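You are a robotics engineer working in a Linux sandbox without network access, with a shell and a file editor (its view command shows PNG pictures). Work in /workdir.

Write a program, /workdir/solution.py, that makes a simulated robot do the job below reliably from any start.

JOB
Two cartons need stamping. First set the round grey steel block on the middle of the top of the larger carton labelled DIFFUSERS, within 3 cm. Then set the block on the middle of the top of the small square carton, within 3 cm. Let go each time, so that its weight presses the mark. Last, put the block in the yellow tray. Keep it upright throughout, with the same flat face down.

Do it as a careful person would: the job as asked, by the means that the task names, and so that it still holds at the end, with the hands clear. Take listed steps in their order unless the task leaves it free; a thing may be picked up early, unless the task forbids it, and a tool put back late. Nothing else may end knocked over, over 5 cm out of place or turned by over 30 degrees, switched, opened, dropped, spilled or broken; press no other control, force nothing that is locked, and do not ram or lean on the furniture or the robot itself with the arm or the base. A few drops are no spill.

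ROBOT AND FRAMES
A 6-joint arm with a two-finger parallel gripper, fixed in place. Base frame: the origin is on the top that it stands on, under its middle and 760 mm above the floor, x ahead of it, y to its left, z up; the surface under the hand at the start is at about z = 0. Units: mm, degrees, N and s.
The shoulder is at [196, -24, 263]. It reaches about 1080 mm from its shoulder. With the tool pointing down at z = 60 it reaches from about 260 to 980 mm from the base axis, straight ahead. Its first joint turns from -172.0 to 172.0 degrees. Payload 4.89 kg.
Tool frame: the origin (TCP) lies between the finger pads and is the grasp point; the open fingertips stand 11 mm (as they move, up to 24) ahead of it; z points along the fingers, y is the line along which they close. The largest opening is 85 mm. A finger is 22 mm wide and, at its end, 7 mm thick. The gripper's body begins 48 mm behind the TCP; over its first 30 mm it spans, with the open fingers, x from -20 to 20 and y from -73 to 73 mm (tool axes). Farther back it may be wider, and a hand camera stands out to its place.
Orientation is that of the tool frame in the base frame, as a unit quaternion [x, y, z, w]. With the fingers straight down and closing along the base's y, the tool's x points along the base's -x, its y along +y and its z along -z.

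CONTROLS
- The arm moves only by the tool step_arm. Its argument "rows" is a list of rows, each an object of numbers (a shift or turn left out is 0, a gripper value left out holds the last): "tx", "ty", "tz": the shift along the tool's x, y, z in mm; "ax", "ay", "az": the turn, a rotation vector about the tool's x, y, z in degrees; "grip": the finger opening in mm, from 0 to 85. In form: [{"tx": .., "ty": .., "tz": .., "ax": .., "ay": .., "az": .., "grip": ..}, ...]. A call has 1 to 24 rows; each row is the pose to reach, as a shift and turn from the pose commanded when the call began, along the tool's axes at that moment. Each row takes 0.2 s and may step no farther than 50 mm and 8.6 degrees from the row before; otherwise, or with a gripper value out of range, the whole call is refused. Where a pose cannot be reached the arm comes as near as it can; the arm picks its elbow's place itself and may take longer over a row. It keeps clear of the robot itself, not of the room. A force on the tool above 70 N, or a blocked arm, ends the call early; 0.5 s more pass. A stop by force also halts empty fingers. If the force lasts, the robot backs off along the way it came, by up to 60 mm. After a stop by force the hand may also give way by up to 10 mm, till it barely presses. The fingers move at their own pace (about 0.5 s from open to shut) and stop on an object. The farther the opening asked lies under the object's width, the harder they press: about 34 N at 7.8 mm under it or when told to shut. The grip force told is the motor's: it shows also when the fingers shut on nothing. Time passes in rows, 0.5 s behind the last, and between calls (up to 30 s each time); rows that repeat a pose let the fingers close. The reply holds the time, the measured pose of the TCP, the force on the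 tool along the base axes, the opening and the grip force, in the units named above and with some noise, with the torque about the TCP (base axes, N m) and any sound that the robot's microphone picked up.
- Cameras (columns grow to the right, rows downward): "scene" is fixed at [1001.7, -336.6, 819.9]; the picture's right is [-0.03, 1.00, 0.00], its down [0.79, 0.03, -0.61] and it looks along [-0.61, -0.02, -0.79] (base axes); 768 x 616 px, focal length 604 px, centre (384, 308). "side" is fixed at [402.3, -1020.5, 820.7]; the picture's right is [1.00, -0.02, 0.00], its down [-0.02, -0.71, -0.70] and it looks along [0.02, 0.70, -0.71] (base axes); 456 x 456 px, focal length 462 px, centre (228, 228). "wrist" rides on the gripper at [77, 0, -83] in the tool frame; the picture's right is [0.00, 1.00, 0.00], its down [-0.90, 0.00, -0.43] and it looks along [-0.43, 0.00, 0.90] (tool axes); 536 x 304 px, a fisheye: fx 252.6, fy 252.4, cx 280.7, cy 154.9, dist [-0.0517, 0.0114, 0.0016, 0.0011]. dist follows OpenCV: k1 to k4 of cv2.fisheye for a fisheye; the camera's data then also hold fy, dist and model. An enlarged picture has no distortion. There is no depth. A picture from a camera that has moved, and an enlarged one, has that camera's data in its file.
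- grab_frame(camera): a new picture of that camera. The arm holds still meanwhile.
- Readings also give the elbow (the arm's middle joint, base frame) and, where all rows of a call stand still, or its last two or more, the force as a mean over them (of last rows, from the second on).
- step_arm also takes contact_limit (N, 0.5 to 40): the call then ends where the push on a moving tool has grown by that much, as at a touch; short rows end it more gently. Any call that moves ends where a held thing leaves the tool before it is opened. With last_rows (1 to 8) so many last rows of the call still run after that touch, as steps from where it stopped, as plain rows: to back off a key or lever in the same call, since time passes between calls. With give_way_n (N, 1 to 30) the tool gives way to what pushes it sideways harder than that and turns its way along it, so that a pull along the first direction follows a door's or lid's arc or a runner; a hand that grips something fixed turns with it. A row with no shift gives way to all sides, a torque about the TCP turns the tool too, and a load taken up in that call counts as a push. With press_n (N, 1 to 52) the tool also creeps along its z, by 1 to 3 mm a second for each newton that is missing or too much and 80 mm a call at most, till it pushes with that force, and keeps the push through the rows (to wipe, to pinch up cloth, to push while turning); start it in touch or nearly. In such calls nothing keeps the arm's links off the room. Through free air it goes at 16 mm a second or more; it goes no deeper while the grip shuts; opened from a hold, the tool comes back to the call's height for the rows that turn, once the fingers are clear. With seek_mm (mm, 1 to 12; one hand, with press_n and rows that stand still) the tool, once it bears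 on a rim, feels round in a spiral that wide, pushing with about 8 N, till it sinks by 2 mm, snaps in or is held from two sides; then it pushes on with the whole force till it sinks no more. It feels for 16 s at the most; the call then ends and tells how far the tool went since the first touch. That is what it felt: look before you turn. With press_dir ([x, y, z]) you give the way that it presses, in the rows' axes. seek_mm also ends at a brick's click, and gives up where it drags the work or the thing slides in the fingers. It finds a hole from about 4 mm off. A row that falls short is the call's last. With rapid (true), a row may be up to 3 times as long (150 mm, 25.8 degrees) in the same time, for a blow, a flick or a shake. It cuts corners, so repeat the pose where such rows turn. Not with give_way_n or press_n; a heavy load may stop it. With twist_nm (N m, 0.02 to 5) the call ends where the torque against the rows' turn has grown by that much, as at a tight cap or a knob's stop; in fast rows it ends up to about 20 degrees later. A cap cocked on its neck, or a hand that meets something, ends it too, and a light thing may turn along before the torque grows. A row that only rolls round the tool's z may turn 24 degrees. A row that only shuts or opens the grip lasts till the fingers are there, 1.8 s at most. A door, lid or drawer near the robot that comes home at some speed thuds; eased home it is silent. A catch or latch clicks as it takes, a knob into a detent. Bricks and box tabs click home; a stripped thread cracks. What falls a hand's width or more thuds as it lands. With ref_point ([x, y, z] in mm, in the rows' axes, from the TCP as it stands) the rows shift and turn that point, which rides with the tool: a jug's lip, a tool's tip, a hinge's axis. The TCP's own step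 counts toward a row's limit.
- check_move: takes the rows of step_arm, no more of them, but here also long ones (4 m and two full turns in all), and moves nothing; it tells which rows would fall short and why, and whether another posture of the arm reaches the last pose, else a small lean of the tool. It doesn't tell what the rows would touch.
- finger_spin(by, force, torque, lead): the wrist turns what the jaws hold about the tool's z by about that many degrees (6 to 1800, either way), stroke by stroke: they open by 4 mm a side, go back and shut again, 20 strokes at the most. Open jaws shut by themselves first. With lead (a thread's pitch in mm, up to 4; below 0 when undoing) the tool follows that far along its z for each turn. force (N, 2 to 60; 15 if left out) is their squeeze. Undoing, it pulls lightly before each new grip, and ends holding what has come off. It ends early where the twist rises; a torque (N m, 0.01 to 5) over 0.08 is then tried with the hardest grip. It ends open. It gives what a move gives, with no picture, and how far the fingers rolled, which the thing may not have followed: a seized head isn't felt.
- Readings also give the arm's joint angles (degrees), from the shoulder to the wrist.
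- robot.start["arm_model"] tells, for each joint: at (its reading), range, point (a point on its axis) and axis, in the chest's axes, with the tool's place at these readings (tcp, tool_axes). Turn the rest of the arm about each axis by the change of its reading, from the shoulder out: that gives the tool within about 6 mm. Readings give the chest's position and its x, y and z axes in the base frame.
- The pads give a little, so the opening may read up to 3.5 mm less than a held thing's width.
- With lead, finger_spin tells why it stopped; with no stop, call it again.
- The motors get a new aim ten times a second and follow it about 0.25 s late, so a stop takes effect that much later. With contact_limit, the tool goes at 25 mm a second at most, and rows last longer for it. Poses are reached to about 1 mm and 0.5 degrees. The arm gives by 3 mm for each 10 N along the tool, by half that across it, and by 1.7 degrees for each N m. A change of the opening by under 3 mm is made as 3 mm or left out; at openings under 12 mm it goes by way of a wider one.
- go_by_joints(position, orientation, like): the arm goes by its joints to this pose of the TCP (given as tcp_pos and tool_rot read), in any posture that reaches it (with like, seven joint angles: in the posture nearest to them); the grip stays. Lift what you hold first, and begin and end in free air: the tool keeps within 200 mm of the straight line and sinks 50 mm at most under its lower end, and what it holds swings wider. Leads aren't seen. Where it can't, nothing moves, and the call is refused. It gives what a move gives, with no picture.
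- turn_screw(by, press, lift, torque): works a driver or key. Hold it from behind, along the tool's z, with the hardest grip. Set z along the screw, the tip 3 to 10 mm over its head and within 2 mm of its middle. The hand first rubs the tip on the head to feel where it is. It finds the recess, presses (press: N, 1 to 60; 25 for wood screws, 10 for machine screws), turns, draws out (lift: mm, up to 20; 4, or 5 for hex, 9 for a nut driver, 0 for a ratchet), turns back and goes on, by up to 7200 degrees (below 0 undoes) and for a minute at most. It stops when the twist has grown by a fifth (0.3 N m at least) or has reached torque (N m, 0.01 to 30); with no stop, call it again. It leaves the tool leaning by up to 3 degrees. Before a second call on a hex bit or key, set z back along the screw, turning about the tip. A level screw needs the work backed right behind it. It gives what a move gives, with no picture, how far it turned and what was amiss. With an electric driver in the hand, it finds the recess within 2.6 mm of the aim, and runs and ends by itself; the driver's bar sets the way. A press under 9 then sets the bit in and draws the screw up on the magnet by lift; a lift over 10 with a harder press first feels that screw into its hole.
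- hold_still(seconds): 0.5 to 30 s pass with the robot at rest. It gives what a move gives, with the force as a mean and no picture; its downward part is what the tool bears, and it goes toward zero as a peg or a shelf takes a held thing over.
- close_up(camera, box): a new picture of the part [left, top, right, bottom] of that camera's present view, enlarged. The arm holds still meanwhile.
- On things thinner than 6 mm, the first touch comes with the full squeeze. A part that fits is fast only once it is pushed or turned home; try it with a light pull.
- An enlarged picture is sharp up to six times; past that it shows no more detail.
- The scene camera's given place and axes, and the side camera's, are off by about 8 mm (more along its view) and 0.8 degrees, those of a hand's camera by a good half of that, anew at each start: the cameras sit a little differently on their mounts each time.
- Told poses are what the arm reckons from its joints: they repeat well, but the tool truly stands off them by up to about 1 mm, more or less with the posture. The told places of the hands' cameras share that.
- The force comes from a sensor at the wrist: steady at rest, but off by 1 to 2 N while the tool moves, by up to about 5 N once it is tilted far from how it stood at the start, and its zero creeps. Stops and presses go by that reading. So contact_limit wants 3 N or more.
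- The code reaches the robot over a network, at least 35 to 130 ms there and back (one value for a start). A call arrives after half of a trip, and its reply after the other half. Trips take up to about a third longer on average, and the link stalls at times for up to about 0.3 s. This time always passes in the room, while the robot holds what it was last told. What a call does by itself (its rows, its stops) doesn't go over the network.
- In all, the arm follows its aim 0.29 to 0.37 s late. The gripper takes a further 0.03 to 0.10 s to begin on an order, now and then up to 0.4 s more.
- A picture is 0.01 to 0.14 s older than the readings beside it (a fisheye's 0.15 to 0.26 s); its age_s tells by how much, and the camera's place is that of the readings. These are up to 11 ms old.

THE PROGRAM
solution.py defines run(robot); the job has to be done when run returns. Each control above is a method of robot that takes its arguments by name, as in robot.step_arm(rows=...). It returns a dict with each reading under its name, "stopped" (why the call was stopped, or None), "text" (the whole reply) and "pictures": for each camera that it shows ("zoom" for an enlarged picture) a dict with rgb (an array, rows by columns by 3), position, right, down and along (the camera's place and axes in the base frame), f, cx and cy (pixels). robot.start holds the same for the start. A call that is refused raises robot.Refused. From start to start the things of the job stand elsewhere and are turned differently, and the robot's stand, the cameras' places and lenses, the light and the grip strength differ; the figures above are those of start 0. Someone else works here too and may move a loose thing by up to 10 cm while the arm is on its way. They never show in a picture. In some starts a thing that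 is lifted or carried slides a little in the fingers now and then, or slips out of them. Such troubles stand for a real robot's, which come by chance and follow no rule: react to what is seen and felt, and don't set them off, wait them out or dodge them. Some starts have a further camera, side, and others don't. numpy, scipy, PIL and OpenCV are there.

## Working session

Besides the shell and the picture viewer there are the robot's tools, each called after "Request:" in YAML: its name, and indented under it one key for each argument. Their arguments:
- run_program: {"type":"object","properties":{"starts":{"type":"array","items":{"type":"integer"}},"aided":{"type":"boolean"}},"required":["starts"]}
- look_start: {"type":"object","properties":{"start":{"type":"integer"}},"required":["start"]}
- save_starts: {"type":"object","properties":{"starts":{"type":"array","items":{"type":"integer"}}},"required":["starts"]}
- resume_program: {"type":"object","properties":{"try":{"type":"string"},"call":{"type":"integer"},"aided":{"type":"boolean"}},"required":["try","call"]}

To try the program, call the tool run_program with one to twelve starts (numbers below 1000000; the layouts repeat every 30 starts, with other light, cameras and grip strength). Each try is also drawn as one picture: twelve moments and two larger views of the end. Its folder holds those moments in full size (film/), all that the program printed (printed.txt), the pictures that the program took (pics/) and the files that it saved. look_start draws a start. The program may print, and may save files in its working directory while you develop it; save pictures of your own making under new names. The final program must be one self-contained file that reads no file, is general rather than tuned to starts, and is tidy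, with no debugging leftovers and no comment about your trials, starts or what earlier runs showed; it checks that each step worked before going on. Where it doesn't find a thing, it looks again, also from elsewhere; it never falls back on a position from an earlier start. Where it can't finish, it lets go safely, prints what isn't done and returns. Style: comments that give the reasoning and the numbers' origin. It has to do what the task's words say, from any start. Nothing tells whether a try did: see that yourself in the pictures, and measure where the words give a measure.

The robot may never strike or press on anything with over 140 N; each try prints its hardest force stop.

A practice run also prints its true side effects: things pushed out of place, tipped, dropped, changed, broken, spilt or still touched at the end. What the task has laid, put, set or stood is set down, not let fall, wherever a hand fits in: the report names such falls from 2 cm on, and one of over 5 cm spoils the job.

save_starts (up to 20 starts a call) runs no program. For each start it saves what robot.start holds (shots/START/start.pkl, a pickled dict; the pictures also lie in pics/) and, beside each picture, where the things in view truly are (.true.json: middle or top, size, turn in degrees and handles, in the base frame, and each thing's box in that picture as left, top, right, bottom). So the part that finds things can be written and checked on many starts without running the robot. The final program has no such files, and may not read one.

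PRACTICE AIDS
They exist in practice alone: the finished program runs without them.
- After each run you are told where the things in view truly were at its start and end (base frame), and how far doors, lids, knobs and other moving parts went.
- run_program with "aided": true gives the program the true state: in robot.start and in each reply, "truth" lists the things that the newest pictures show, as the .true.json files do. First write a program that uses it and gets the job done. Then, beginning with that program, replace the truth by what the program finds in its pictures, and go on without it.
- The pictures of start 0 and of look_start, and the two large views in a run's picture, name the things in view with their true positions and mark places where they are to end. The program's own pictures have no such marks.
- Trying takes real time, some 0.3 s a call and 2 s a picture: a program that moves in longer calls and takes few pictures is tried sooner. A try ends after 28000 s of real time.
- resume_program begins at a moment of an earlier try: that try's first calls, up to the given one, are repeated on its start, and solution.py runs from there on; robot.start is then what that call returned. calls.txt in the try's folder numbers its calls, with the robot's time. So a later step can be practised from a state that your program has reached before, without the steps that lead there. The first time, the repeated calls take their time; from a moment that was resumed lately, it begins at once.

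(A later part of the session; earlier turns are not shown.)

```bash
cd /workdir && cat devtail.py; for d in runs/006_*; do echo == $d; cat $d/printed.txt; cat $d/trace.txt | cut -c1-220 | head -150; done
```

```text
# ---- development logger
import pickle as _pk, time as _tm
_run = run
def _tr(*a): print(*a, file=open('trace.txt', 'a'))
class _Spy:
    def __init__(s, r): s.r = r; s.start = r.start; s.Refused = r.Refused; s.log = []; s.state = r.start; s.T = {}; s.n = 0; s.note('start', r.start, {})
    def note(s, name, rep, kw):
        for t in rep.get('truth', []) or []: s.T[t['name']] = t
        if 'tcp_pos' in rep:
            s.state = {k: v for k, v in rep.items() if k != 'pictures'}
            b = s.T.get('steel bench block')
            _tr('  ', s.n, name, rep['clock'], rep['tcp_pos'], 'F', rep['contact_force'], 'w', rep['width'], (rep['stopped'] or '')[:45], (b['centre'], b['tilt']) if b else '')
        if name == 'check_move' and 'short' in rep['text']: _tr('  ', s.n, 'check', rep['text'][:90])
        if rep.get('pictures'): s.log.append((str(s.n), dict(rep, state=s.state, truth=list(s.T.values()))))
    def __getattr__(s, name):
        def f(**kw):
            rep = getattr(s.r, name)(**kw); s.n += 1; s.note(name, rep, kw); return rep
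        return f
def _fmt(x):
    if isinstance(x, Shape): return x.name
    if isinstance(x, (tuple, list)): return '(' + ' '.join(_fmt(v) for v in x) + ')'
    if isinstance(x, np.ndarray): return str(np.round(x, 1).tolist())
    if isinstance(x, Rotation): return _fmt(x.as_rotvec(degrees=True))
    if isinstance(x, (float, np.floating)): return f'{x:.2f}'
    return str(x)
def _wrap(n):
    f = getattr(Job, n)
    def g(s, *a):
        r = f(s, *a); extra = ''
        T = s.robot.T; N = {LARGE: 'stock box', SMALL: 'small cardboard box', TRAY: 'yellow parts tray'}
        if n in ('locate_block', 'survey', 'rests_on'): extra = _fmt(s.block)
        if n == 'calibrate': extra = _fmt(s.mount)
        if n == 'locate_shape': extra = _fmt(s.fits[a[0]])
        if T:
            b = s.block if n == 'locate_block' else r if n == 'block_near' else None
            if b: extra += ' ERR ' + _fmt(s.arm.rotation.inv().apply([*(b.xy - T['steel bench block']['centre'][:2]), 0])[:2])
            if n == 'locate_shape': extra += ' ERR ' + _fmt(s.fits[a[0]].xy - T[N[a[0]]]['centre'][:2])
            if n == 'rests_on': extra += ' TRUE_OFF ' + _fmt(distance(T['steel bench block']['centre'][:2], T[N[a[0]]]['centre'][:2]))
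        _tr(n, _fmt(a[:1]), '->', _fmt(r), extra); return r
    setattr(Job, n, g)
for _n in ('survey', 'calibrate', 'locate_block', 'locate_shape', 'plan_picking', 'plan_placing', 'block_near', 'stays_put', 'touch_down', 'rests_on', 'put_back'): _wrap(_n)
_fm = fit_mount
def fit_mount(sg):
    r = _fm(sg); _tr('fit_mount', len(sg), _fmt(r)); return r
def run(robot):
    spy = _Spy(robot)
    try: _run(spy)
    finally: _pk.dump(spy.log, open('log.pkl', 'wb'))
== runs/006_start21
The block slipped out of the fingers; it is picked up again.
The block was set down and let go: large carton.
The block slipped out of the fingers; it is picked up again.
The block was set down and let go: small carton.
The block slipped out of the fingers; it is picked up again.
The block was set down and let go: yellow tray.
   0 start 0.0 [135.6, -562.8, 256.3] F [0.0, 0.0, 0.0] w 85.3  ([225.0, -396.0, 11.0], 0)
survey () -> None ([233.6, -385.0] 0 1.00 1.00)
   1 step_arm 2.4 [135.4, -562.9, 256.3] F [0.0, 0.3, 0.0] w 76.2  ([225.0, -396.0, 11.0], 0)
   2 step_arm 5.1 [233.8, -385.4, 219.9] F [0.5, 0.3, -0.2] w 76.2  ([225.0, -396.0, 11.0], 0)
locate_block () -> None ([224.4, -391.7] 0 1.00 1.00) ERR [4.2, 1.3]
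   4 step_arm 6.7 [224.7, -391.4, 219.8] F [1.0, 0.9, 0.3] w 76.2  ([225.0, -396.0, 11.0], 0)
   6 step_arm 9.5 [224.7, -391.1, 260.2] F [0.2, 0.8, 0.1] w 76.2  ([225.0, -396.0, 11.0], 0)
   8 step_arm 11.6 [223.6, -391.9, 150.2] F [0.6, 0.7, -0.1] w 76.2  ([225.0, -396.0, 11.0], 0)
   10 step_arm 16.1 [224.2, -392.1, 149.6] F [0.4, 0.8, -0.4] w 76.2  ([225.0, -396.0, 11.0], 0)
   12 step_arm 17.7 [224.3, -391.9, 190.5] F [0.1, 0.5, -0.3] w 76.2  ([225.0, -396.0, 11.0], 0)
   13 step_arm 18.8 [225.0, -391.8, 259.8] F [0.7, 1.4, -0.2] w 76.2  ([225.0, -396.0, 11.0], 0)
fit_mount 5 ([-3.6, -3.1, -2.4] [-0.6, 0.1, 0.0] 0.45)
calibrate () -> None ([-3.6, -3.1, -2.4] [-0.6, 0.1, 0.0])
   15 step_arm 22.0 [224.7, -391.6, 220.2] F [0.5, 0.0, 0.4] w 76.2  ([225.0, -396.0, 11.0], 0)
locate_block () -> None ([225.4, -396.0] 0 1.00 1.00) ERR [-0.1, 0.4]
plan_placing (large carton) -> ([78.5, -787.8, 133.0] -88.65 0) 
plan_picking (large carton) -> ([225.4, -396.0, 23.0] -67.33 0) 
   19 step_arm 23.8 [224.7, -396.0, 189.8] F [0.7, 0.9, 0.4] w 76.2  ([225.0, -396.0, 11.0], 0)
   20 step_arm 24.9 [225.9, -395.8, 149.8] F [0.4, 0.3, 1.0] w 76.2  ([225.0, -396.0, 11.0], 0)
   21 step_arm 28.9 [225.0, -395.9, 68.5] F [0.3, 0.2, 0.1] w 76.2  ([134.0, -364.0, 11.0], 0)
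block_near (7) -> None 
   23 step_arm 30.9 [225.1, -395.8, 190.0] F [0.3, 0.9, -0.5] w 76.2  ([134.0, -364.0, 11.0], 0)
   24 step_arm 31.9 [225.3, -395.9, 219.4] F [0.5, 0.5, -0.6] w 76.2  ([134.0, -364.0, 11.0], 0)
   26 step_arm 33.8 [135.9, -365.1, 220.1] F [0.4, 0.4, -0.2] w 76.2  ([134.0, -364.0, 11.0], 0)
locate_block () -> None ([133.8, -364.1] 0 1.00 1.00) ERR [-0.0, -0.2]
plan_placing (large carton) -> ([78.5, -787.8, 133.0] -88.65 0) 
plan_picking (large carton) -> ([133.8, -364.1, 23.0] -98.54 0) 
   30 step_arm 36.0 [133.7, -364.6, 190.6] F [0.0, 0.6, 0.2] w 76.2  ([134.0, -364.0, 11.0], 0)
   31 step_arm 37.1 [133.5, -364.1, 149.8] F [0.1, 0.9, 0.1] w 76.2  ([134.0, -364.0, 11.0], 0)
   32 step_arm 41.1 [134.2, -363.2, 67.8] F [0.3, 0.4, 0.4] w 76.2  ([134.0, -364.0, 11.0], 0)
block_near (7) -> ([134.9, -363.3] 0 0.97 1.00)  ERR [0.9, 0.8]
   34 step_arm 44.0 [134.4, -363.5, 22.8] F [0.7, 0.5, -0.3] w 76.2  ([134.0, -364.0, 11.0], 0)
block_near (6) -> None 
   36 step_arm 46.4 [134.1, -363.3, 190.5] F [0.2, 0.4, -0.4] w 76.2  ([134.0, -364.0, 11.0], 0)
   37 step_arm 47.7 [134.8, -364.2, 219.6] F [0.1, 0.9, -0.6] w 76.2  ([134.0, -364.0, 11.0], 0)
locate_block () -> None ([134.5, -364.0] 0 1.00 1.00) ERR [-0.1, 0.5]
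plan_placing (large carton) -> ([78.5, -787.8, 133.0] -88.65 0) 
plan_picking (large carton) -> ([134.5, -364.0, 23.0] -98.44 0) 
   41 step_arm 50.0 [135.0, -364.3, 189.8] F [-0.2, 0.5, 0.6] w 76.2  ([134.0, -364.0, 11.0], 0)
   42 step_arm 51.1 [134.2, -364.2, 150.4] F [-0.1, 1.0, 0.1] w 76.2  ([134.0, -364.0, 11.0], 0)
   43 step_arm 55.2 [134.5, -364.0, 68.1] F [0.5, 0.6, 0.2] w 76.2  ([134.0, -364.0, 11.0], 0)
block_near (7) -> ([135.0, -363.3] 0 0.97 1.00)  ERR [0.8, 0.9]
   45 step_arm 58.0 [134.6, -363.4, 23.1] F [0.1, 0.5, 0.4] w 76.2  ([134.0, -364.0, 11.0], 0)
block_near (6) -> None 
   47 step_arm 60.4 [135.1, -363.3, 190.1] F [0.3, 0.9, -0.3] w 76.2  ([134.0, -364.0, 11.0], 0)
   48 step_arm 61.8 [134.9, -363.9, 219.3] F [-0.1, 0.2, -0.4] w 76.2  ([134.0, -364.0, 11.0], 0)
locate_block () -> None ([134.3, -364.1] 0 1.00 1.00) ERR [-0.2, 0.2]
plan_placing (large carton) -> ([78.5, -787.8, 133.0] -88.65 0) 
plan_picking (large carton) -> ([134.3, -364.1, 23.0] -98.47 0) 
   52 step_arm 64.0 [134.7, -364.7, 190.1] F [0.2, 0.2, 0.5] w 76.2  ([134.0, -364.0, 11.0], 0)
   53 step_arm 65.2 [134.1, -363.8, 150.2] F [0.3, 0.6, 0.8] w 76.2  ([134.0, -364.0, 11.0], 0)
   54 step_arm 69.2 [134.0, -364.4, 67.8] F [0.3, 0.3, 0.4] w 76.2  ([134.0, -364.0, 11.0], 0)
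block_near (7) -> ([134.9, -363.4] 0 0.97 1.00)  ERR [0.8, 0.8]
   56 step_arm 72.1 [134.4, -363.0, 23.1] F [-0.3, 1.0, 0.5] w 76.2  ([134.0, -364.0, 11.0], 0)
block_near (6) -> ([134.8, -361.7] 0 0.55 0.95)  ERR [2.4, 0.5]
   58 step_arm 74.2 [134.5, -362.8, 23.1] F [0.3, 0.9, 0.2] w 56.4  ([134.0, -364.0, 11.0], 0)
   59 step_arm 76.3 [135.3, -361.6, 189.7] F [0.6, 0.5, -4.6] w 56.4  ([135.0, -363.0, 177.0], 0)
   60 step_arm 78.0 [121.3, -467.1, 200.0] F [0.3, 0.1, 0.4] w 0.0 stopped in row 4: the held thing left the too ([130.0, -401.0, 11.0], 0)
   61 step_arm 79.6 [121.1, -466.9, 199.8] F [0.2, -0.1, 0.0] w 76.2  ([130.0, -401.0, 11.0], 0)
   62 step_arm 80.9 [122.1, -467.1, 220.1] F [0.2, 0.7, -0.7] w 76.2  ([130.0, -401.0, 11.0], 0)
   64 step_arm 82.6 [130.0, -402.9, 219.4] F [0.5, 0.3, 0.1] w 76.2  ([130.0, -401.0, 11.0], 0)
locate_block () -> None ([131.2, -401.8] 0 1.00 1.00) ERR [-1.0, 1.0]
plan_placing (large carton) -> ([78.5, -787.8, 133.0] -88.65 0) 
plan_picking (large carton) -> ([131.2, -401.8, 23.0] -79.95 0) 
   68 step_arm 84.3 [130.8, -401.3, 190.7] F [-0.3, 0.4, 0.2] w 76.2  ([130.0, -401.0, 11.0], 0)
   69 step_arm 85.5 [131.3, -402.1, 149.9] F [0.2, -0.1, -0.2] w 76.2  ([130.0, -401.0, 11.0], 0)
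   70 step_arm 89.5 [130.5, -402.2, 67.8] F [0.2, 0.3, 0.5] w 76.2  ([130.0, -401.0, 11.0], 0)
block_near (7) -> ([130.9, -400.6] 0 0.98 1.00)  ERR [0.2, 0.9]
   72 step_arm 92.3 [131.3, -400.7, 23.2] F [0.1, 0.2, 0.3] w 76.2  ([130.0, -401.0, 11.0], 0)
block_near (6) -> ([130.5, -399.5] 0 0.76 0.99)  ERR [1.4, 0.8]
   74 step_arm 94.6 [131.1, -400.8, 23.3] F [-0.5, 0.3, 0.3] w 56.1  ([131.0, -401.0, 11.0], 0)
   75 step_arm 96.8 [131.1, -400.8, 189.6] F [0.0, 0.8, -4.7] w 56.1  ([131.0, -401.0, 177.0], 0)
   76 step_arm 99.9 [79.2, -788.2, 228.9] F [0.0, 0.5, -4.5] w 56.1  ([79.0, -789.0, 217.0], 0)
locate_shape (large carton) -> None ([65.8, -805.7] 9.52 0.53 0.66) ERR [0.8, -5.7]
plan_placing (large carton) -> ([65.8, -805.7, 133.0] -89.59 0) 
   79 step_arm 101.8 [64.8, -805.6, 190.2] F [0.2, 1.0, -4.2] w 56.1  ([64.0, -806.0, 178.0], 0)
   80 step_arm 103.0 [66.2, -805.2, 177.4] F [0.5, 0.4, -4.2] w 56.1  ([66.0, -806.0, 165.0], 0)
stays_put (large carton) -> True 
   82 step_arm 105.6 [66.1, -805.6, 143.8] F [0.3, 0.6, -3.9] w 56.1  ([66.0, -806.0, 132.0], 1)
   83 step_arm 107.7 [65.7, -806.1, 133.4] F [0.8, 1.0, -2.2] w 56.1 stopped in row 7: the force on the tool chang ([65.0, -807.0, 121.0], 0)
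touch_down (([65.8, -805.7, 133.0] -89.59 0)) -> True 
stays_put (large carton) -> True 
   85 step_arm 109.2 [65.6, -806.1, 133.4] F [0.5, 0.2, -0.1] w 76.5  ([65.0, -806.0, 120.0], 0)
   86 step_arm 110.5 [65.8, -806.0, 189.7] F [0.1, 1.0, -0.6] w 76.5  ([65.0, -806.0, 120.0], 0)
   87 step_arm 111.9 [66.1, -805.7, 275.3] F [-0.1, 0.4, 0.1] w 76.5  ([65.0, -806.0, 120.0], 0)
locate_block () -> None ([66.6, -805.9] 110 1.00 1.00) ERR [0.1, 1.6]
rests_on (large carton) -> True ([66.6, -805.9] 110 1.00 1.00) TRUE_OFF 6.00
plan_placing (small carton) -> ([346.0, -624.3, 83.0] -65.39 0) 
plan_picking (small carton) -> ([66.6, -805.9, 133.0] -89.53 0) 
   91 step_arm 114.2 [66.1, -806.1, 189.4] F [-0.3, 0.2, 0.4] w 76.5  ([65.0, -806.0, 120.0], 0)
   92 step_arm 115.4 [67.4, -805.7, 178.5] F [0.1, 0.5, 0.2] w 76.5  ([65.0, -806.0, 120.0], 0)
block_near (7) -> ([66.8, -805.7] 110 1.00 1.00)  ERR [0.3, 1.8]
   94 step_arm 117.0 [66.2, -805.6, 149.2] F [0.2, 0.5, 0.5] w 76.5  ([65.0, -806.0, 120.0], 0)
   95 step_arm 118.4 [66.4, -805.9, 133.6] F [0.4, 0.6, 0.3] w 76.5  ([65.0, -806.0, 120.0], 0)
block_near (6) -> ([65.0, -805.9] 110 0.92 1.00)  ERR [0.1, -0.0]
   97 step_arm 120.5 [66.5, -805.6, 134.6] F [0.4, 1.9, 0.5] w 56.1  ([66.0, -806.0, 121.0], 0)
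   98 step_arm 121.8 [67.0, -805.8, 188.8] F [0.1, 0.9, -4.9] w 56.1  ([66.0, -806.0, 175.0], 0)
   99 step_arm 123.4 [183.8, -729.5, 189.8] F [-0.1, 0.2, 0.1] w 0.0 stopped in row 5: the held thing left the too ([122.0, -770.0, 120.0], 0)
   100 step_arm 125.0 [183.5, -729.7, 189.4] F [0.1, -0.2, -0.1] w 76.2  ([122.0, -770.0, 120.0], 0)
   101 step_arm 126.3 [184.0, -729.3, 275.5] F [-0.5, 0.6, -0.1] w 76.2  ([122.0, -770.0, 120.0], 0)
   103 step_arm 128.4 [124.3, -769.3, 275.0] F [0.3, 0.4, -0.3] w 76.2  ([122.0, -770.0, 120.0], 0)
locate_block () -> None ([122.3, -769.8] 110 1.00 1.00) ERR [0.1, 0.3]
plan_placing (small carton) -> ([348.2, -629.7, 83.0] -65.41 0) 
plan_picking (small carton) -> ([122.3, -769.8, 133.0] -85.38 0) 
   107 step_arm 130.6 [122.1, -770.1, 190.2] F [0.4, 0.7, -0.2] w 76.2  ([122.0, -770.0, 120.0], 0)
   108 step_arm 131.8 [122.3, -769.7, 177.8] F [0.0, 1.0, 0.3] w 76.2  ([122.0, -770.0, 120.0], 0)
block_near (7) -> ([122.8, -769.2] 110 1.00 1.00)  ERR [0.7, 0.9]
   110 step_arm 133.4 [123.6, -769.5, 150.1] F [-0.2, 0.4, 0.4] w 76.2  ([122.0, -770.0, 120.0], 0)
   111 step_arm 134.9 [122.7, -769.0, 132.5] F [0.3, 0.3, 0.8] w 76.2  ([122.0, -770.0, 120.0], 0)
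block_near (6) -> ([122.8, -768.3] 110 0.91 0.91)  ERR [1.6, 0.9]
   113 step_arm 137.0 [122.5, -768.7, 133.5] F [0.4, 1.4, 2.7] w 56.1  ([122.0, -769.0, 121.0], 0)
   114 step_arm 138.4 [122.9, -768.9, 189.3] F [-0.4, 0.3, -4.7] w 56.1  ([122.0, -770.0, 176.0], 0)
   115 step_arm 140.8 [348.2, -630.5, 190.6] F [-0.1, 0.0, -4.5] w 55.1  ([348.0, -631.0, 172.0], 1)
locate_shape (small carton) -> None ([351.5, -631.0] 6.50 0.61 0.70) ERR [2.5, -1.0]
plan_placing (small carton) -> ([351.5, -631.0, 83.0] -65.20 0) 
   118 step_arm 142.3 [350.9, -630.9, 190.0] F [-0.6, 0.6, -4.8] w 55.1  ([351.0, -632.0, 172.0], 1)
   119 step_arm 145.7 [351.3, -630.5, 128.2] F [0.4, 0.8, -4.3] w 55.1  ([351.0, -631.0, 110.0], 1)
stays_put (small carton) -> True 
   121 step_arm 148.3 [352.0, -631.1, 92.8] F [0.3, 0.3, -4.2] w 55.1  ([352.0, -632.0, 74.0], 1)
   122 step_arm 149.7 [352.1, -631.3, 89.5] F [0.1, 0.3, -2.7] w 55.1 stopped in row 3: the force on the tool chang ([352.0, -632.0, 71.0], 0)
touch_down (([351.5, -631.0, 83.0] -65.20 0)) -> True 
stays_put (small carton) -> True 
   124 step_arm 151.2 [352.2, -631.5, 89.7] F [0.1, 0.2, 0.3] w 76.2  ([352.0, -632.0, 71.0], 0)
   125 step_arm 153.0 [351.7, -631.3, 190.2] F [0.0, 0.2, 0.0] w 76.2  ([352.0, -632.0, 71.0], 0)
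   126 step_arm 154.3 [351.5, -631.2, 249.6] F [0.0, 0.7, -0.7] w 76.2  ([352.0, -632.0, 71.0], 0)
locate_block () -> None ([352.7, -631.9] 60 1.00 1.00) ERR [-0.2, 0.7]
rests_on (small carton) -> True ([352.7, -631.9] 60 1.00 1.00) TRUE_OFF 3.61
plan_placing (yellow tray) -> ([186.7, -256.8, 27.0] -3.74 0) 
plan_picking (yellow tray) -> ([352.7, -631.9, 83.0] -65.14 0) 
   130 step_arm 156.4 [352.5, -631.8, 190.5] F [0.0, 0.8, -0.1] w 76.2  ([352.0, -632.0, 71.0], 0)
   131 step_arm 157.6 [352.3, -631.9, 149.8] F [0.6, 0.1, 0.7] w 76.2  ([352.0, -632.0, 71.0], 0)
   132 step_arm 159.2 [352.8, -631.8, 127.9] F [-0.1, 0.2, 0.4] w 76.2  ([352.0, -632.0, 71.0], 0)
block_near (7) -> ([352.5, -631.4] 60 1.00 1.00)  ERR [0.3, 0.7]
   134 step_arm 162.2 [352.3, -631.9, 83.5] F [0.2, 0.6, 0.8] w 76.2  ([352.0, -632.0, 71.0], 0)
block_near (6) -> ([352.3, -630.1] 60 0.90 0.90)  ERR [1.6, 1.0]
   136 step_arm 164.3 [352.5, -631.8, 83.9] F [0.1, 1.4, 3.2] w 56.1  ([352.0, -632.0, 71.0], 0)
   137 step_arm 166.0 [353.0, -631.5, 189.1] F [0.5, 0.3, -4.9] w 56.1  ([353.0, -632.0, 176.0], 0)
   138 step_arm 168.4 [243.5, -381.4, 190.4] F [0.2, 0.2, 0.2] w 0.0 stopped in row 9: the held thing left the too ([247.0, -431.0, 11.0], 0)
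   139 step_arm 170.0 [243.6, -381.6, 190.4] F [0.0, -0.1, 0.2] w 76.5  ([247.0, -431.0, 11.0], 0)
   140 step_arm 171.1 [243.8, -381.0, 249.7] F [0.6, 0.4, -0.2] w 76.5  ([247.0, -431.0, 11.0], 0)
   142 step_arm 172.9 [246.8, -430.4, 250.0] F [0.5, 0.6, 0.2] w 76.5  ([247.0, -431.0, 11.0], 0)
< truncated lines 199-273 >
...3] 0 1.00 1.00)  ERR [0.4, 0.8]
   62 step_arm 82.1 [576.3, -457.2, 23.4] F [-0.6, 0.1, 0.5] w 76.3  ([576.0, -458.0, 11.0], 0)
block_near (6) -> ([576.4, -456.4] 0 0.77 0.92)  ERR [1.2, 1.1]
   64 step_arm 84.2 [576.4, -457.3, 23.6] F [1.0, 0.8, 0.4] w 56.0  ([576.0, -458.0, 11.0], 0)
   65 step_arm 86.4 [575.8, -456.5, 189.8] F [-0.5, 0.3, -4.0] w 56.0  ([576.0, -457.0, 177.0], 1)
   66 step_arm 88.6 [517.1, -655.4, 230.0] F [0.1, 0.1, -3.9] w 55.6  ([517.0, -656.0, 215.0], 0)
locate_shape (large carton) -> None ([517.2, -658.0] 45.40 0.64 0.72) ERR [2.2, -1.0]
plan_placing (large carton) -> ([517.2, -658.0, 133.0] -55.21 0) 
   69 step_arm 90.3 [517.5, -658.2, 190.1] F [0.0, 0.3, -3.8] w 55.3  ([518.0, -659.0, 171.0], 0)
   70 step_arm 91.6 [517.8, -658.2, 178.2] F [0.2, -0.3, -3.5] w 55.3  ([518.0, -659.0, 159.0], 0)
stays_put (large carton) -> True 
   72 step_arm 94.2 [517.3, -658.0, 142.7] F [0.1, 0.5, -3.5] w 55.3  ([517.0, -658.0, 124.0], 0)
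   73 step_arm 95.5 [517.1, -657.8, 140.4] F [0.6, -0.4, -2.5] w 55.3 stopped in row 3: the force on the tool chang ([517.0, -658.0, 121.0], 0)
touch_down (([517.2, -658.0, 133.0] -55.21 0)) -> True 
stays_put (large carton) -> True 
   75 step_arm 97.0 [517.1, -657.7, 140.4] F [0.1, 0.1, 0.5] w 76.0  ([517.0, -658.0, 120.0], 0)
   76 step_arm 98.2 [517.2, -658.0, 190.4] F [-0.5, 0.0, 0.6] w 76.0  ([517.0, -658.0, 120.0], 0)
   77 step_arm 99.6 [517.5, -657.5, 274.9] F [0.1, 0.0, 0.1] w 76.0  ([517.0, -658.0, 120.0], 0)
locate_block () -> None ([518.0, -657.2] 110 1.00 1.00) ERR [0.1, 1.2]
rests_on (large carton) -> True ([518.0, -657.2] 110 1.00 1.00) TRUE_OFF 2.24
plan_placing (small carton) -> ([728.7, -303.7, 83.0] -24.43 0) 
plan_picking (small carton) -> ([518.0, -657.2, 133.0] -55.13 0) 
   81 step_arm 101.9 [517.4, -658.2, 189.6] F [0.6, 0.3, 0.9] w 76.0  ([517.0, -658.0, 120.0], 0)
   82 step_arm 103.2 [518.2, -656.5, 177.9] F [0.4, 0.6, 0.2] w 76.0  ([517.0, -658.0, 120.0], 0)
block_near (7) -> ([518.0, -656.8] 110 1.00 1.00)  ERR [0.5, 1.5]
   84 step_arm 104.8 [517.8, -657.0, 150.1] F [0.5, 0.1, -0.2] w 76.0  ([517.0, -658.0, 120.0], 0)
   85 step_arm 106.2 [517.5, -656.8, 133.3] F [0.0, 0.0, 0.6] w 76.0  ([517.0, -658.0, 120.0], 0)
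block_near (6) -> ([517.2, -656.5] 110 0.93 0.93)  ERR [1.1, 1.1]
   87 step_arm 108.4 [517.3, -656.6, 133.1] F [-0.3, -0.3, -0.1] w 56.0  ([517.0, -657.0, 120.0], 0)
   88 step_arm 109.8 [518.0, -656.5, 190.3] F [-0.2, -0.5, -4.3] w 56.0  ([518.0, -657.0, 177.0], 0)
   89 step_arm 112.7 [705.8, -342.7, 189.4] F [0.4, 0.8, 0.0] w 0.0 stopped in row 11: the held thing left the to ([672.0, -400.0, 11.0], 0)
   90 step_arm 114.3 [705.8, -342.8, 189.3] F [0.4, 0.5, 0.0] w 76.3  ([672.0, -400.0, 11.0], 0)
   91 step_arm 115.7 [705.7, -342.8, 275.2] F [0.4, 0.6, 0.2] w 76.3  ([672.0, -400.0, 11.0], 0)
   93 step_arm 117.7 [672.5, -397.5, 274.8] F [-0.2, 0.0, 0.0] w 76.3  ([672.0, -400.0, 11.0], 0)
locate_block () -> None ([672.3, -398.9] 0 1.00 1.00) ERR [0.3, 1.1]
plan_placing (small carton) -> ([729.2, -303.7, 83.0] -24.41 0) 
plan_picking (small carton) -> ([672.3, -398.9, 23.0] 46.91 0) 
   97 step_arm 121.9 [672.5, -399.1, 190.0] F [0.1, 0.3, 0.8] w 76.3  ([672.0, -400.0, 11.0], 0)
   98 step_arm 123.1 [672.5, -399.4, 150.2] F [-0.1, 0.2, 0.4] w 76.3  ([672.0, -400.0, 11.0], 0)
   99 step_arm 127.2 [672.3, -399.2, 67.7] F [0.5, 0.6, 0.8] w 76.3  ([672.0, -400.0, 11.0], 0)
block_near (7) -> ([672.4, -398.6] 0 1.00 1.00)  ERR [-1.3, 0.6]
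   101 step_arm 130.2 [671.9, -398.9, 22.9] F [-0.3, 0.1, 1.4] w 76.3  ([672.0, -400.0, 11.0], 0)
block_near (6) -> ([672.6, -399.1] 0 0.95 0.95)  ERR [-1.1, 0.2]
   103 step_arm 132.3 [671.7, -398.7, 23.1] F [0.3, 0.5, 0.5] w 56.3  ([671.0, -399.0, 11.0], 0)
   104 step_arm 134.5 [671.9, -398.3, 190.0] F [0.4, 0.3, -4.2] w 56.3  ([671.0, -399.0, 178.0], 0)
   105 step_arm 137.3 [729.6, -303.7, 189.4] F [0.5, 0.4, -3.6] w 56.0  ([729.0, -304.0, 172.0], 0)
locate_shape (small carton) -> None ([730.3, -303.3] 50.32 0.63 0.70) ERR [2.3, 0.7]
plan_placing (small carton) -> ([730.3, -303.3, 83.0] -24.35 0) 
   108 step_arm 139.0 [730.4, -302.8, 190.0] F [0.3, 0.0, -3.2] w 56.0  ([730.0, -303.0, 173.0], 0)
   109 step_arm 142.3 [730.8, -303.2, 128.2] F [-0.5, 0.4, -3.2] w 56.0  ([730.0, -303.0, 111.0], 1)
stays_put (small carton) -> True 
   111 step_arm 144.8 [729.9, -303.3, 93.4] F [-0.4, 0.4, -3.9] w 56.0  ([729.0, -304.0, 76.0], 0)
   112 step_arm 146.5 [729.8, -303.3, 88.4] F [0.5, 0.1, -2.4] w 56.0 stopped in row 5: the force on the tool chang ([729.0, -304.0, 71.0], 0)
touch_down (([730.3, -303.3, 83.0] -24.35 0)) -> True 
stays_put (small carton) -> True 
   114 step_arm 148.0 [729.8, -303.4, 88.4] F [-0.2, -0.1, 0.7] w 76.3  ([729.0, -304.0, 71.0], 0)
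   115 step_arm 149.8 [729.6, -303.6, 190.2] F [0.2, 0.7, 0.3] w 76.3  ([729.0, -304.0, 71.0], 0)
   116 step_arm 151.0 [730.0, -304.1, 249.5] F [0.0, 0.6, -0.1] w 76.3  ([729.0, -304.0, 71.0], 0)
locate_block () -> None ([730.1, -302.9] 60 1.00 1.00) ERR [-0.6, 1.4]
rests_on (small carton) -> True ([730.1, -302.9] 60 1.00 1.00) TRUE_OFF 1.00
plan_placing (yellow tray) -> ([480.6, -390.2, 27.0] -52.85 0) 
plan_picking (yellow tray) -> ([730.1, -302.9, 83.0] -24.33 0) 
   120 step_arm 153.1 [730.5, -303.0, 190.3] F [-0.1, 0.2, 0.5] w 76.3  ([729.0, -304.0, 71.0], 0)
   121 step_arm 154.3 [729.9, -302.7, 149.5] F [0.3, -0.4, 0.3] w 76.3  ([729.0, -304.0, 71.0], 0)
   122 step_arm 156.0 [730.1, -303.0, 128.3] F [0.3, 0.3, 0.9] w 76.3  ([729.0, -304.0, 71.0], 0)
block_near (7) -> ([729.6, -302.8] 60 1.00 1.00)  ERR [-0.1, 1.3]
   124 step_arm 158.9 [729.7, -302.5, 83.3] F [0.0, 0.9, 0.2] w 76.3  ([729.0, -304.0, 71.0], 0)
block_near (6) -> ([729.1, -302.8] 60 0.94 0.94)  ERR [0.4, 1.1]
   126 step_arm 161.2 [729.8, -302.6, 84.2] F [-1.6, 1.0, 3.0] w 56.3  ([730.0, -303.0, 71.0], 0)
   127 step_arm 163.0 [730.4, -302.0, 189.0] F [0.4, 0.0, -4.6] w 56.3  ([730.0, -302.0, 176.0], 1)
   128 step_arm 165.4 [480.3, -391.4, 190.5] F [0.5, 0.2, -3.7] w 56.3  ([480.0, -392.0, 177.0], 1)
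locate_shape (yellow tray) -> None ([479.0, -388.7] 32.70 0.73 0.75) ERR [0.0, -0.7]
plan_placing (yellow tray) -> ([479.0, -388.7, 27.0] -52.85 0) 
   131 step_arm 167.2 [479.0, -389.0, 189.7] F [0.5, 0.4, -4.8] w 56.3  ([479.0, -389.0, 177.0], 1)
   132 step_arm 172.7 [479.4, -388.7, 72.2] F [0.3, 0.6, -4.1] w 56.3  ([479.0, -389.0, 59.0], 1)
stays_put (yellow tray) -> True 
   134 step_arm 175.3 [479.3, -388.8, 37.1] F [0.3, 0.5, -3.5] w 56.3  ([479.0, -389.0, 24.0], 1)
   135 step_arm 177.3 [479.6, -388.8, 28.4] F [0.2, 0.0, -2.8] w 56.3 stopped in row 7: the force on the tool chang ([479.0, -389.0, 15.0], 0)
touch_down (([479.0, -388.7, 27.0] -52.85 0)) -> True 
stays_put (yellow tray) -> True 
   137 step_arm 179.0 [478.8, -388.4, 28.2] F [0.0, 0.0, -0.1] w 76.0  ([479.0, -389.0, 15.0], 0)
   138 step_arm 181.2 [479.2, -387.5, 190.0] F [0.7, 0.0, 0.7] w 76.0  ([479.0, -389.0, 15.0], 0)
   139 step_arm 182.3 [479.1, -388.6, 222.0] F [0.5, 0.3, 0.5] w 76.0  ([479.0, -389.0, 15.0], 0)
locate_block () -> None ([480.2, -388.6] 4 1.00 1.00) ERR [-0.6, 1.2]
rests_on (yellow tray) -> True ([480.2, -388.6] 4 1.00 1.00) TRUE_OFF 1.00
== runs/006_start6
The block was set down and let go: large carton.
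The block was set down and let go: small carton.
The block was set down and let go: yellow tray.
   0 start 0.0 [572.8, -78.6, 321.4] F [0.0, 0.0, 0.0] w 85.1  ([226.0, -247.0, 11.0], 0)
survey () -> None ([234.3, -238.5] 0 0.99 1.00)
   1 step_arm 2.5 [572.8, -78.6, 321.4] F [-0.3, 0.4, -0.2] w 76.0  ([226.0, -247.0, 11.0], 0)
   2 step_arm 5.5 [260.1, -274.2, 220.2] F [-0.1, -0.5, 0.2] w 76.0  ([226.0, -247.0, 11.0], 0)
locate_block () -> None ([225.5, -246.7] 0 0.97 1.00) ERR [0.5, -0.3]
   4 step_arm 7.0 [249.9, -282.5, 220.3] F [0.1, 0.9, 0.5] w 76.0  ([226.0, -247.0, 11.0], 0)
   6 step_arm 9.9 [249.4, -282.4, 259.7] F [-0.3, -0.1, 0.1] w 76.0  ([226.0, -247.0, 11.0], 0)
   8 step_arm 12.0 [250.0, -282.1, 150.4] F [-0.5, -0.1, 0.4] w 76.0  ([226.0, -247.0, 11.0], 0)
   10 step_arm 16.5 [249.2, -282.4, 149.4] F [-0.4, -0.1, 0.0] w 76.0  ([226.0, -247.0, 11.0], 0)
   12 step_arm 18.1 [249.3, -282.3, 190.5] F [-0.3, 0.5, -0.6] w 76.0  ([226.0, -247.0, 11.0], 0)
   13 step_arm 19.2 [249.0, -283.1, 259.7] F [0.1, -0.7, -0.2] w 76.0  ([226.0, -247.0, 11.0], 0)
fit_mount 5 ([-0.0, -1.7, -4.0] [-0.2, -0.0, 0.0] 0.44)
calibrate () -> None ([-0.0, -1.7, -4.0] [-0.2, -0.0, 0.0])
   15 step_arm 22.3 [249.0, -282.7, 220.1] F [-0.4, 0.2, 0.6] w 76.0  ([226.0, -247.0, 11.0], 0)
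locate_block () -> None ([225.8, -247.3] 0 0.99 1.00) ERR [-0.1, -0.3]
plan_placing (large carton) -> ([484.2, -603.2, 133.0] -54.88 0) 
plan_picking (large carton) -> ([225.8, -247.3, 23.0] -66.16 0) 
   19 step_arm 24.3 [225.9, -246.5, 189.2] F [-1.0, 0.2, 0.5] w 76.0  ([226.0, -247.0, 11.0], 0)
   20 step_arm 25.5 [226.3, -247.6, 150.9] F [-0.4, -0.2, 0.3] w 76.0  ([226.0, -247.0, 11.0], 0)
   21 step_arm 29.6 [225.5, -247.3, 67.3] F [-0.1, -0.1, -0.1] w 76.0  ([226.0, -247.0, 11.0], 0)
block_near (7) -> ([225.3, -245.5] 0 0.82 1.00)  ERR [1.7, -0.0]
   23 step_arm 32.5 [225.3, -245.5, 23.5] F [-0.6, -0.4, 0.1] w 76.0  ([226.0, -247.0, 11.0], 0)
block_near (6) -> ([224.7, -244.0] 0 0.60 1.00)  ERR [3.3, 0.0]
   25 step_arm 34.5 [225.4, -245.6, 23.0] F [-0.9, -1.5, -0.3] w 56.0  ([226.0, -247.0, 11.0], 0)
   26 step_arm 36.6 [224.3, -245.0, 190.1] F [0.0, -0.1, -5.0] w 56.0  ([225.0, -246.0, 179.0], 1)
   27 step_arm 40.0 [484.6, -604.1, 231.3] F [0.0, -0.2, -4.9] w 56.0  ([485.0, -606.0, 219.0], 1)
locate_shape (large carton) -> None ([496.3, -606.3] 150.42 0.65 0.69) ERR [0.3, -0.3]
plan_placing (large carton) -> ([496.3, -606.3, 133.0] -54.26 0) 
   30 step_arm 41.8 [495.6, -605.8, 190.3] F [-0.5, -0.2, -4.9] w 56.0  ([496.0, -607.0, 178.0], 0)
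   31 step_arm 43.0 [496.6, -606.5, 177.7] F [-0.7, -0.6, -4.1] w 56.0  ([497.0, -608.0, 165.0], 0)
stays_put (large carton) -> True 
   33 step_arm 45.7 [496.9, -606.6, 143.8] F [-0.3, -0.1, -4.1] w 56.0  ([498.0, -608.0, 131.0], 1)
   34 step_arm 47.8 [496.6, -606.4, 133.1] F [0.0, 0.5, -4.3] w 56.0 stopped in row 7: the force on the tool chang ([497.0, -608.0, 121.0], 0)
touch_down (([496.3, -606.3, 133.0] -54.26 0)) -> True 
stays_put (large carton) -> True 
   36 step_arm 49.4 [496.6, -606.6, 133.4] F [0.8, 0.7, -0.5] w 76.8  ([497.0, -608.0, 120.0], 0)
   37 step_arm 50.8 [496.1, -605.9, 190.3] F [-0.4, -0.3, -0.5] w 76.8  ([497.0, -608.0, 120.0], 0)
   38 step_arm 52.1 [496.0, -606.8, 275.0] F [-0.5, 0.6, -0.5] w 76.8  ([497.0, -608.0, 120.0], 0)
locate_block () -> None ([497.5, -607.3] 110 1.00 1.00) ERR [0.2, 0.8]
rests_on (large carton) -> True ([497.5, -607.3] 110 1.00 1.00) TRUE_OFF 2.24
plan_placing (small carton) -> ([688.0, -327.4, 83.0] -27.53 0) 
plan_picking (small carton) -> ([497.5, -607.3, 133.0] -54.23 0) 
   42 step_arm 54.4 [497.4, -607.8, 189.1] F [-0.4, 0.4, 0.2] w 76.8  ([497.0, -608.0, 120.0], 0)
   43 step_arm 55.5 [497.6, -607.6, 178.9] F [-0.5, 0.5, 0.2] w 76.8  ([497.0, -608.0, 120.0], 0)
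block_near (7) -> ([497.2, -606.7] 110 1.00 1.00)  ERR [1.0, 0.9]
   45 step_arm 57.1 [497.0, -606.5, 149.9] F [-1.0, -0.2, 0.4] w 76.8  ([497.0, -608.0, 120.0], 0)
   46 step_arm 58.5 [497.3, -606.5, 132.7] F [-0.5, -0.2, -0.6] w 76.8  ([497.0, -608.0, 120.0], 0)
block_near (6) -> ([496.7, -606.3] 110 1.00 1.00)  ERR [1.6, 0.8]
   48 step_arm 60.7 [497.1, -606.6, 133.5] F [-0.2, 0.3, 3.0] w 56.0  ([497.0, -607.0, 121.0], 0)
   49 step_arm 62.0 [497.3, -606.9, 189.2] F [0.2, -0.4, -4.6] w 56.0  ([498.0, -607.0, 176.0], 0)
   50 step_arm 64.8 [689.3, -328.2, 192.1] F [-0.5, -0.7, -3.7] w 56.0  ([690.0, -328.0, 179.0], 1)
locate_shape (small carton) -> None ([688.3, -326.5] 65.50 0.66 0.69) ERR [1.3, -0.5]
plan_placing (small carton) -> ([688.3, -326.5, 83.0] -27.46 0) 
   53 step_arm 66.5 [687.9, -327.0, 190.3] F [-0.3, -0.6, -4.6] w 56.0  ([689.0, -327.0, 177.0], 0)
   54 step_arm 69.7 [688.3, -326.4, 127.6] F [-0.6, -0.1, -4.0] w 56.0  ([689.0, -327.0, 115.0], 0)
stays_put (small carton) -> True 
   56 step_arm 72.2 [688.5, -326.5, 92.8] F [0.2, -0.8, -3.7] w 56.0  ([689.0, -327.0, 80.0], 0)
   57 step_arm 74.2 [688.5, -326.6, 84.0] F [-0.7, -0.4, -1.8] w 56.0 stopped in row 7: the force on the tool chang ([689.0, -327.0, 71.0], 0)
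touch_down (([688.3, -326.5, 83.0] -27.46 0)) -> True 
stays_put (small carton) -> True 
   59 step_arm 75.7 [688.5, -326.6, 84.0] F [-0.5, -0.3, 0.4] w 76.5  ([689.0, -327.0, 71.0], 0)
   60 step_arm 77.5 [688.5, -326.5, 190.0] F [-0.3, 0.4, -0.5] w 76.5  ([689.0, -327.0, 71.0], 0)
   61 step_arm 78.7 [688.4, -326.7, 250.2] F [-0.6, 0.1, -0.8] w 76.5  ([689.0, -327.0, 71.0], 0)
locate_block () -> None ([689.5, -326.7] 60 1.00 1.00) ERR [-0.4, 0.5]
rests_on (small carton) -> True ([689.5, -326.7] 60 1.00 1.00) TRUE_OFF 2.24
plan_placing (yellow tray) -> ([302.6, -383.2, 27.0] -77.66 0) 
plan_picking (yellow tray) -> ([689.5, -326.7, 83.0] -27.43 0) 
   65 step_arm 80.9 [688.8, -327.0, 189.9] F [-0.5, 0.2, 0.2] w 76.5  ([689.0, -327.0, 71.0], 0)
   66 step_arm 82.1 [690.1, -326.5, 150.1] F [-0.6, -0.3, 0.5] w 76.5  ([689.0, -327.0, 71.0], 0)
   67 step_arm 83.7 [689.1, -326.2, 127.6] F [-0.2, 0.0, 0.4] w 76.5  ([689.0, -327.0, 71.0], 0)
block_near (7) -> ([688.9, -325.7] 60 1.00 1.00)  ERR [0.7, 1.1]
   69 step_arm 86.6 [689.1, -326.3, 83.3] F [-0.2, -0.2, 0.1] w 76.5  ([689.0, -327.0, 71.0], 0)
block_near (6) -> ([688.7, -325.3] 60 0.95 0.95)  ERR [1.1, 1.4]
   71 step_arm 88.8 [688.8, -326.2, 83.6] F [-0.6, 0.5, 1.3] w 56.0  ([689.0, -326.0, 71.0], 0)
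   72 step_arm 90.6 [688.7, -325.6, 189.3] F [-0.3, 0.3, -4.6] w 56.0  ([689.0, -326.0, 177.0], 0)
   73 step_arm 93.8 [302.7, -382.2, 190.1] F [0.2, 0.2, -4.5] w 56.0  ([303.0, -383.0, 178.0], 0)
locate_shape (yellow tray) -> None ([303.5, -383.5] 36.02 0.72 0.73) ERR [-0.5, -0.5]
plan_placing (yellow tray) -> ([303.5, -383.5, 27.0] -77.59 0) 
   76 step_arm 95.7 [304.0, -383.7, 189.5] F [0.8, 1.0, -4.3] w 56.0  ([304.0, -384.0, 177.0], 0)
   77 step_arm 101.2 [303.9, -383.9, 72.9] F [-0.2, 0.1, -3.8] w 56.0  ([304.0, -384.0, 61.0], 0)
stays_put (yellow tray) -> True 
   79 step_arm 103.7 [303.4, -383.0, 36.3] F [-0.1, 0.1, -3.6] w 56.0  ([303.0, -384.0, 24.0], 0)
   80 step_arm 105.5 [303.8, -383.7, 27.5] F [-0.5, -0.3, -2.6] w 56.0 stopped in row 6: the force on the tool chang ([304.0, -384.0, 15.0], 0)
touch_down (([303.5, -383.5, 27.0] -77.59 0)) -> True 
stays_put (yellow tray) -> True 
   82 step_arm 107.0 [303.8, -383.7, 27.5] F [-0.7, -0.1, 0.4] w 76.5  ([304.0, -384.0, 15.0], 0)
   83 step_arm 109.1 [302.9, -382.7, 190.2] F [0.3, 0.6, -1.1] w 76.5  ([304.0, -384.0, 15.0], 0)
   84 step_arm 110.5 [303.4, -383.8, 221.2] F [-0.1, 0.1, -0.2] w 76.5  ([304.0, -384.0, 15.0], 0)
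locate_block () -> None ([303.8, -384.6] 4 1.00 1.00) ERR [-0.4, -0.5]
rests_on (yellow tray) -> True ([303.8, -384.6] 4 1.00 1.00) TRUE_OFF 1.00
```

```bash
cd /workdir && sed -n 290,490p main.py
```

```text
def measure_block(view, seat, spot):
    """Fit a circle to the rim near the spot, and rate how much it looks like the block's face."""
    pixel = distance(at_height(spot, seat + BLOCK_HEIGHT), view.eye) / view.lens["f"]
    gap = max(1.5, 1.5 * pixel)
    spokes = heading(np.arange(0, 360, 7.5))
    system = at_height(spokes, 1.0)
    radius = FACE_RADIUS
    for span in (5, 3, 2):
        radii = radius + np.linspace(-span, span, 25)
        contrast, seen = rim_contrast(view, np.tile(spot, (25, 1)), seat, radii[:, None, None], gap, spokes)
        contrast = contrast * (seen.min(0) > 0.9)
        excess = radii[contrast.argmax(0)] - FACE_RADIUS
        weight = strength = np.clip(contrast.max(0), 0, 1)
        # Reweighting drops the spokes that caught a stain instead of the rim.
        for _ in range(5):
            fit = np.linalg.solve(system.T @ (system * weight[:, None]) + 0.3 * np.eye(3),
                                  system.T @ (weight * excess))
            weight = strength / (1 + ((system @ fit - excess) / (0.5 * gap)) ** 2)
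        spot, radius = spot + fit[:2], FACE_RADIUS + np.clip(fit[2], -5, 5)
    contrast, seen = rim_contrast(view, spot[None], seat, radius, gap, spokes)
    light, warm, face_seen = view.sample(at_height(disc(spot, radius - 6, 2), seat + BLOCK_HEIGHT),
                                         view.light, view.warm, view.visible)
    light, warm = light[face_seen > 0.9], warm[face_seen > 0.9]
    if len(light) < 20:
        return Block(spot, seat, 0.0, seen.mean())
    # The face is grey, no darker than the table and mottled (spread 0.05 to 0.2): not plain
    # like the table, not black on white like a label. Its size confirms the seat's height.
    likeness = (ramp(np.abs(warm + 0.08).mean(), 0.26, 0.12) * ramp(np.median(light), -0.7, -0.35)
                * ramp(light.std(), 0.02, 0.05) * ramp(light.std(), 0.36, 0.22)
                * ramp(abs(radius - FACE_RADIUS), 5, 2.5))
    # Round it lies mostly what it stands on: unlike a patch of label, or a gap between dark robot parts.
    light, warm, ground_seen = view.sample(at_height(spot + spokes * 45, seat), view.light, view.warm, view.visible)
    ground = (light > -1.0) & (warm < 0.25) if seat == 0 else warm > 0.2
    likeness *= ramp((ground * ground_seen).sum() / (ground_seen.sum() + 1), 0.2, 0.45)
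    return Block(spot, seat, (np.clip(contrast, -0.5, 1) * seen).mean() * likeness, seen.mean())


def find_block(view, seat, spots):
    """The best candidate for a block that stands at this height near one of the spots."""
    if len(spots):
        warm, seen = view.sample(at_height(spots, seat + BLOCK_HEIGHT), view.warm, view.visible)
        spots = spots[(seen > 0.5) & (np.abs(warm + 0.08) < 0.3)]
    if not len(spots):
        return None
    rough = []
    for part in np.array_split(spots, len(spots) // 20000 + 1):
        contrast, seen = rim_contrast(view, part, seat, FACE_RADIUS, 4.0, heading(np.arange(0, 360, 22.5)))
        rough.append((np.clip(contrast, -0.5, 1) * seen).mean(1))
    rough, finds = np.concatenate(rough), []
    for _ in range(10):
        spot = spots[rough.argmax()]
        rough[distance(spots, spot) < 10] = -9
        finds.append(measure_block(view, seat, spot))
    return best_of(finds)


def fit_mount(sightings):
    """The wrist camera's error on its mount, from sightings (eye, tool rotation, block) of one spot.

    The error turns with the hand and the block does not, which separates the two.
    Returns the shift and the turn in the tool frame, and the disagreement left in mm.
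    """
    def scatter(error):
        places = []
        for eye, tool, block in sightings:
            top = at_height(block.xy, block.seat + BLOCK_HEIGHT)
            ray = (tool * Rotation.from_rotvec(error[3:], degrees=True) * tool.inv()).apply(top - eye)
            origin = eye + tool.apply(error[:3])
            places.append((origin + ray * (top[2] - origin[2]) / ray[2])[:2])
        return places - np.mean(places, 0)

    # A sighting is good to about 0.4 mm; the mount is stated to be off by some 4 mm and 0.4 degrees.
    error = least_squares(lambda e: np.r_[scatter(e).ravel() / 0.4, e[:3] / 4, e[3:] / 0.4], np.zeros(6)).x
    return error[:3], Rotation.from_rotvec(error[3:], degrees=True), distance(scatter(error), 0).max()


# --------------------------------------------------------------------- the arm

def path(start, goal, step, turn):
    """Poses from start to goal, at most step mm and turn degrees apart."""
    t = np.linspace(0, 1, 401)
    xyz = start.xyz + t[:, None] * (goal.xyz - start.xyz)
    # Straight, so that a carried block stays over the table, but round the robot's body.
    radius = distance(xyz[:, :2], BASE_AXIS)
    least = np.interp(t, (0, 1), np.minimum(radius[[0, -1]], ROOMY_RADIUS))
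    xyz[:, :2] = BASE_AXIS + (xyz[:, :2] - BASE_AXIS) * np.maximum(least / radius, 1)[:, None]
    # Turning relative to the arm's bearing keeps the last joint away from its ends.
    around = bearing(xyz)
    yaw = around + np.interp(t, (0, 1), wrap(np.array([start.yaw, goal.yaw]) - around[[0, -1]]))
    lean = np.interp(t, (0, 1), (start.lean, goal.lean))
    effort = np.maximum(distance(xyz[1:], xyz[:-1]) / step, np.hypot(np.diff(yaw), np.diff(lean)) / turn)
    effort = np.r_[0, np.cumsum(effort + 1e-9)]
    marks = np.linspace(0, effort[-1], math.ceil(effort[-1]) + 1)[1:]
    table = np.stack([np.interp(marks, effort, column) for column in (*xyz.T, yaw, lean)], 1)
    return [Pose(row[:3], row[3], row[4]) for row in table]


def raised(pose, z):
    return pose._replace(xyz=at_height(pose.xyz[:2], z))


class Arm:
    """Moves to poses in the base frame, and the grip."""

    def __init__(self, robot):
        self.robot = robot
        self.holding = False
        self.read(robot.start)

    def read(self, reply):
        self.position = np.array(reply["tcp_pos"], float)
        self.rotation = Rotation.from_quat(reply["tool_rot"])
        self.width = reply["width"]
        if self.holding and not self.spans_block():
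            self.holding = False
            raise Slipped

    def spans_block(self):
        # The opening reads up to 3.5 mm less than the block's 57 mm.
        return 52 < self.width < 60

    @property
    def pose(self):
        x, y, _ = self.rotation.apply([0, 1, 0])
        lean = math.degrees(math.asin(self.rotation.apply([1, 0, 0])[2]))
        return Pose(self.position, math.degrees(math.atan2(-x, y)), lean)

    def rows(self, poses):
        back = self.rotation.inv()
        return [dict(zip(("tx", "ty", "tz", "ax", "ay", "az"),
                         back.apply(pose.xyz - self.position).tolist()
                         + (back * orientation(pose.yaw, pose.lean)).as_rotvec(degrees=True).tolist()))
                for pose in poses]

    def move(self, goal, step=35, **guard):
        """True if the goal was reached with no stop. Rows stay under the limits of 50 mm and 8.6 degrees."""
        poses = path(self.pose, goal, step, 7.2)
        for first in range(0, len(poses), 24):
            part = poses[first:first + 24]
            reply = self.robot.step_arm(rows=self.rows(part), **guard)
            self.read(reply)
            if reply["stopped"] or distance(self.position, part[-1].xyz) > 6:
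                return False
        return True

    def rise(self, z=TRAVEL_Z):
        """Straight up, if the hand is lower than z."""
        return self.position[2] > z - 5 or self.move(raised(self.pose, z), step=25)

    def travel(self, goal):
        return self.rise(min(TRAVEL_Z, goal.xyz[2])) and self.move(goal)

    def lower(self, goal):
        """Down to the goal: briskly while above all things, then ready to stop at a touch."""
        if goal.xyz[2] < FREE_Z < self.position[2] - 20 and not self.holding:
            self.move(raised(goal, FREE_Z), step=25)
        return self.move(goal, step=10, contact_limit=6)

    def can_reach(self, goal):
        """Whether the arm can come down on this pose from the travel height."""
        above = raised(goal, TRAVEL_Z)
        poses = path(self.pose, above, 150, 45) + path(above, goal, 50, 45)
        return "short" not in self.robot.check_move(rows=self.rows(poses[-24:]))["text"]

    def open(self, width=OPENING):
        self.holding = False
        self.read(self.robot.step_arm(rows=[{"grip": width}]))

    def close(self):
        self.read(self.robot.step_arm(rows=[{"grip": 0}]))
        self.holding = self.spans_block()
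        return self.holding


# ------------------------------------------------------------ choosing the grip

def grip_pose(xy, seat, yaw, lean):
    """The pose whose pads meet the middle of a block that stands there."""
    # The pads bear on the block 10 mm ahead of the TCP; leaning dips a corner of the 22 mm wide finger.
    pads = at_height(xy, seat + GRIP_Z - 10 + 11 * abs(math.sin(math.radians(lean))))
    return Pose(pads - orientation(yaw, lean).apply([0, 0, 10]), yaw, lean)


# Low-hanging points of the hand in the tool frame.
HAND = np.concatenate([
    lattice((-11, 0, 11), np.outer((-1, 1), (OPENING / 2, OPENING / 2 + 12)).ravel(), (18,)),  # fingertips
    lattice((-15, 15), (-OPENING / 2 - 35, -40, 40, OPENING / 2 + 35), (-28,)),                # finger links
    lattice((-58, -38, 38), (-22, 22), (-75,)),                                                # body
    lattice((60, 100), (-18, 18), (-72,)),                                                     # camera
])


def crowding(pose, obstacles, clutter):
    """0 if the hand has 30 mm of room all round; 1 for each thing that it touches, and more for cutting in."""
    points = pose.xyz + orientation(pose.yaw, pose.lean).apply(HAND)
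    gaps = []
    for shape, fit in obstacles:
        sideways = beyond_outline(shape, fit, points[:, :2])
        if shape is TRAY:
            # Only its sloping wall, the outer 8 mm, is in the way.
```

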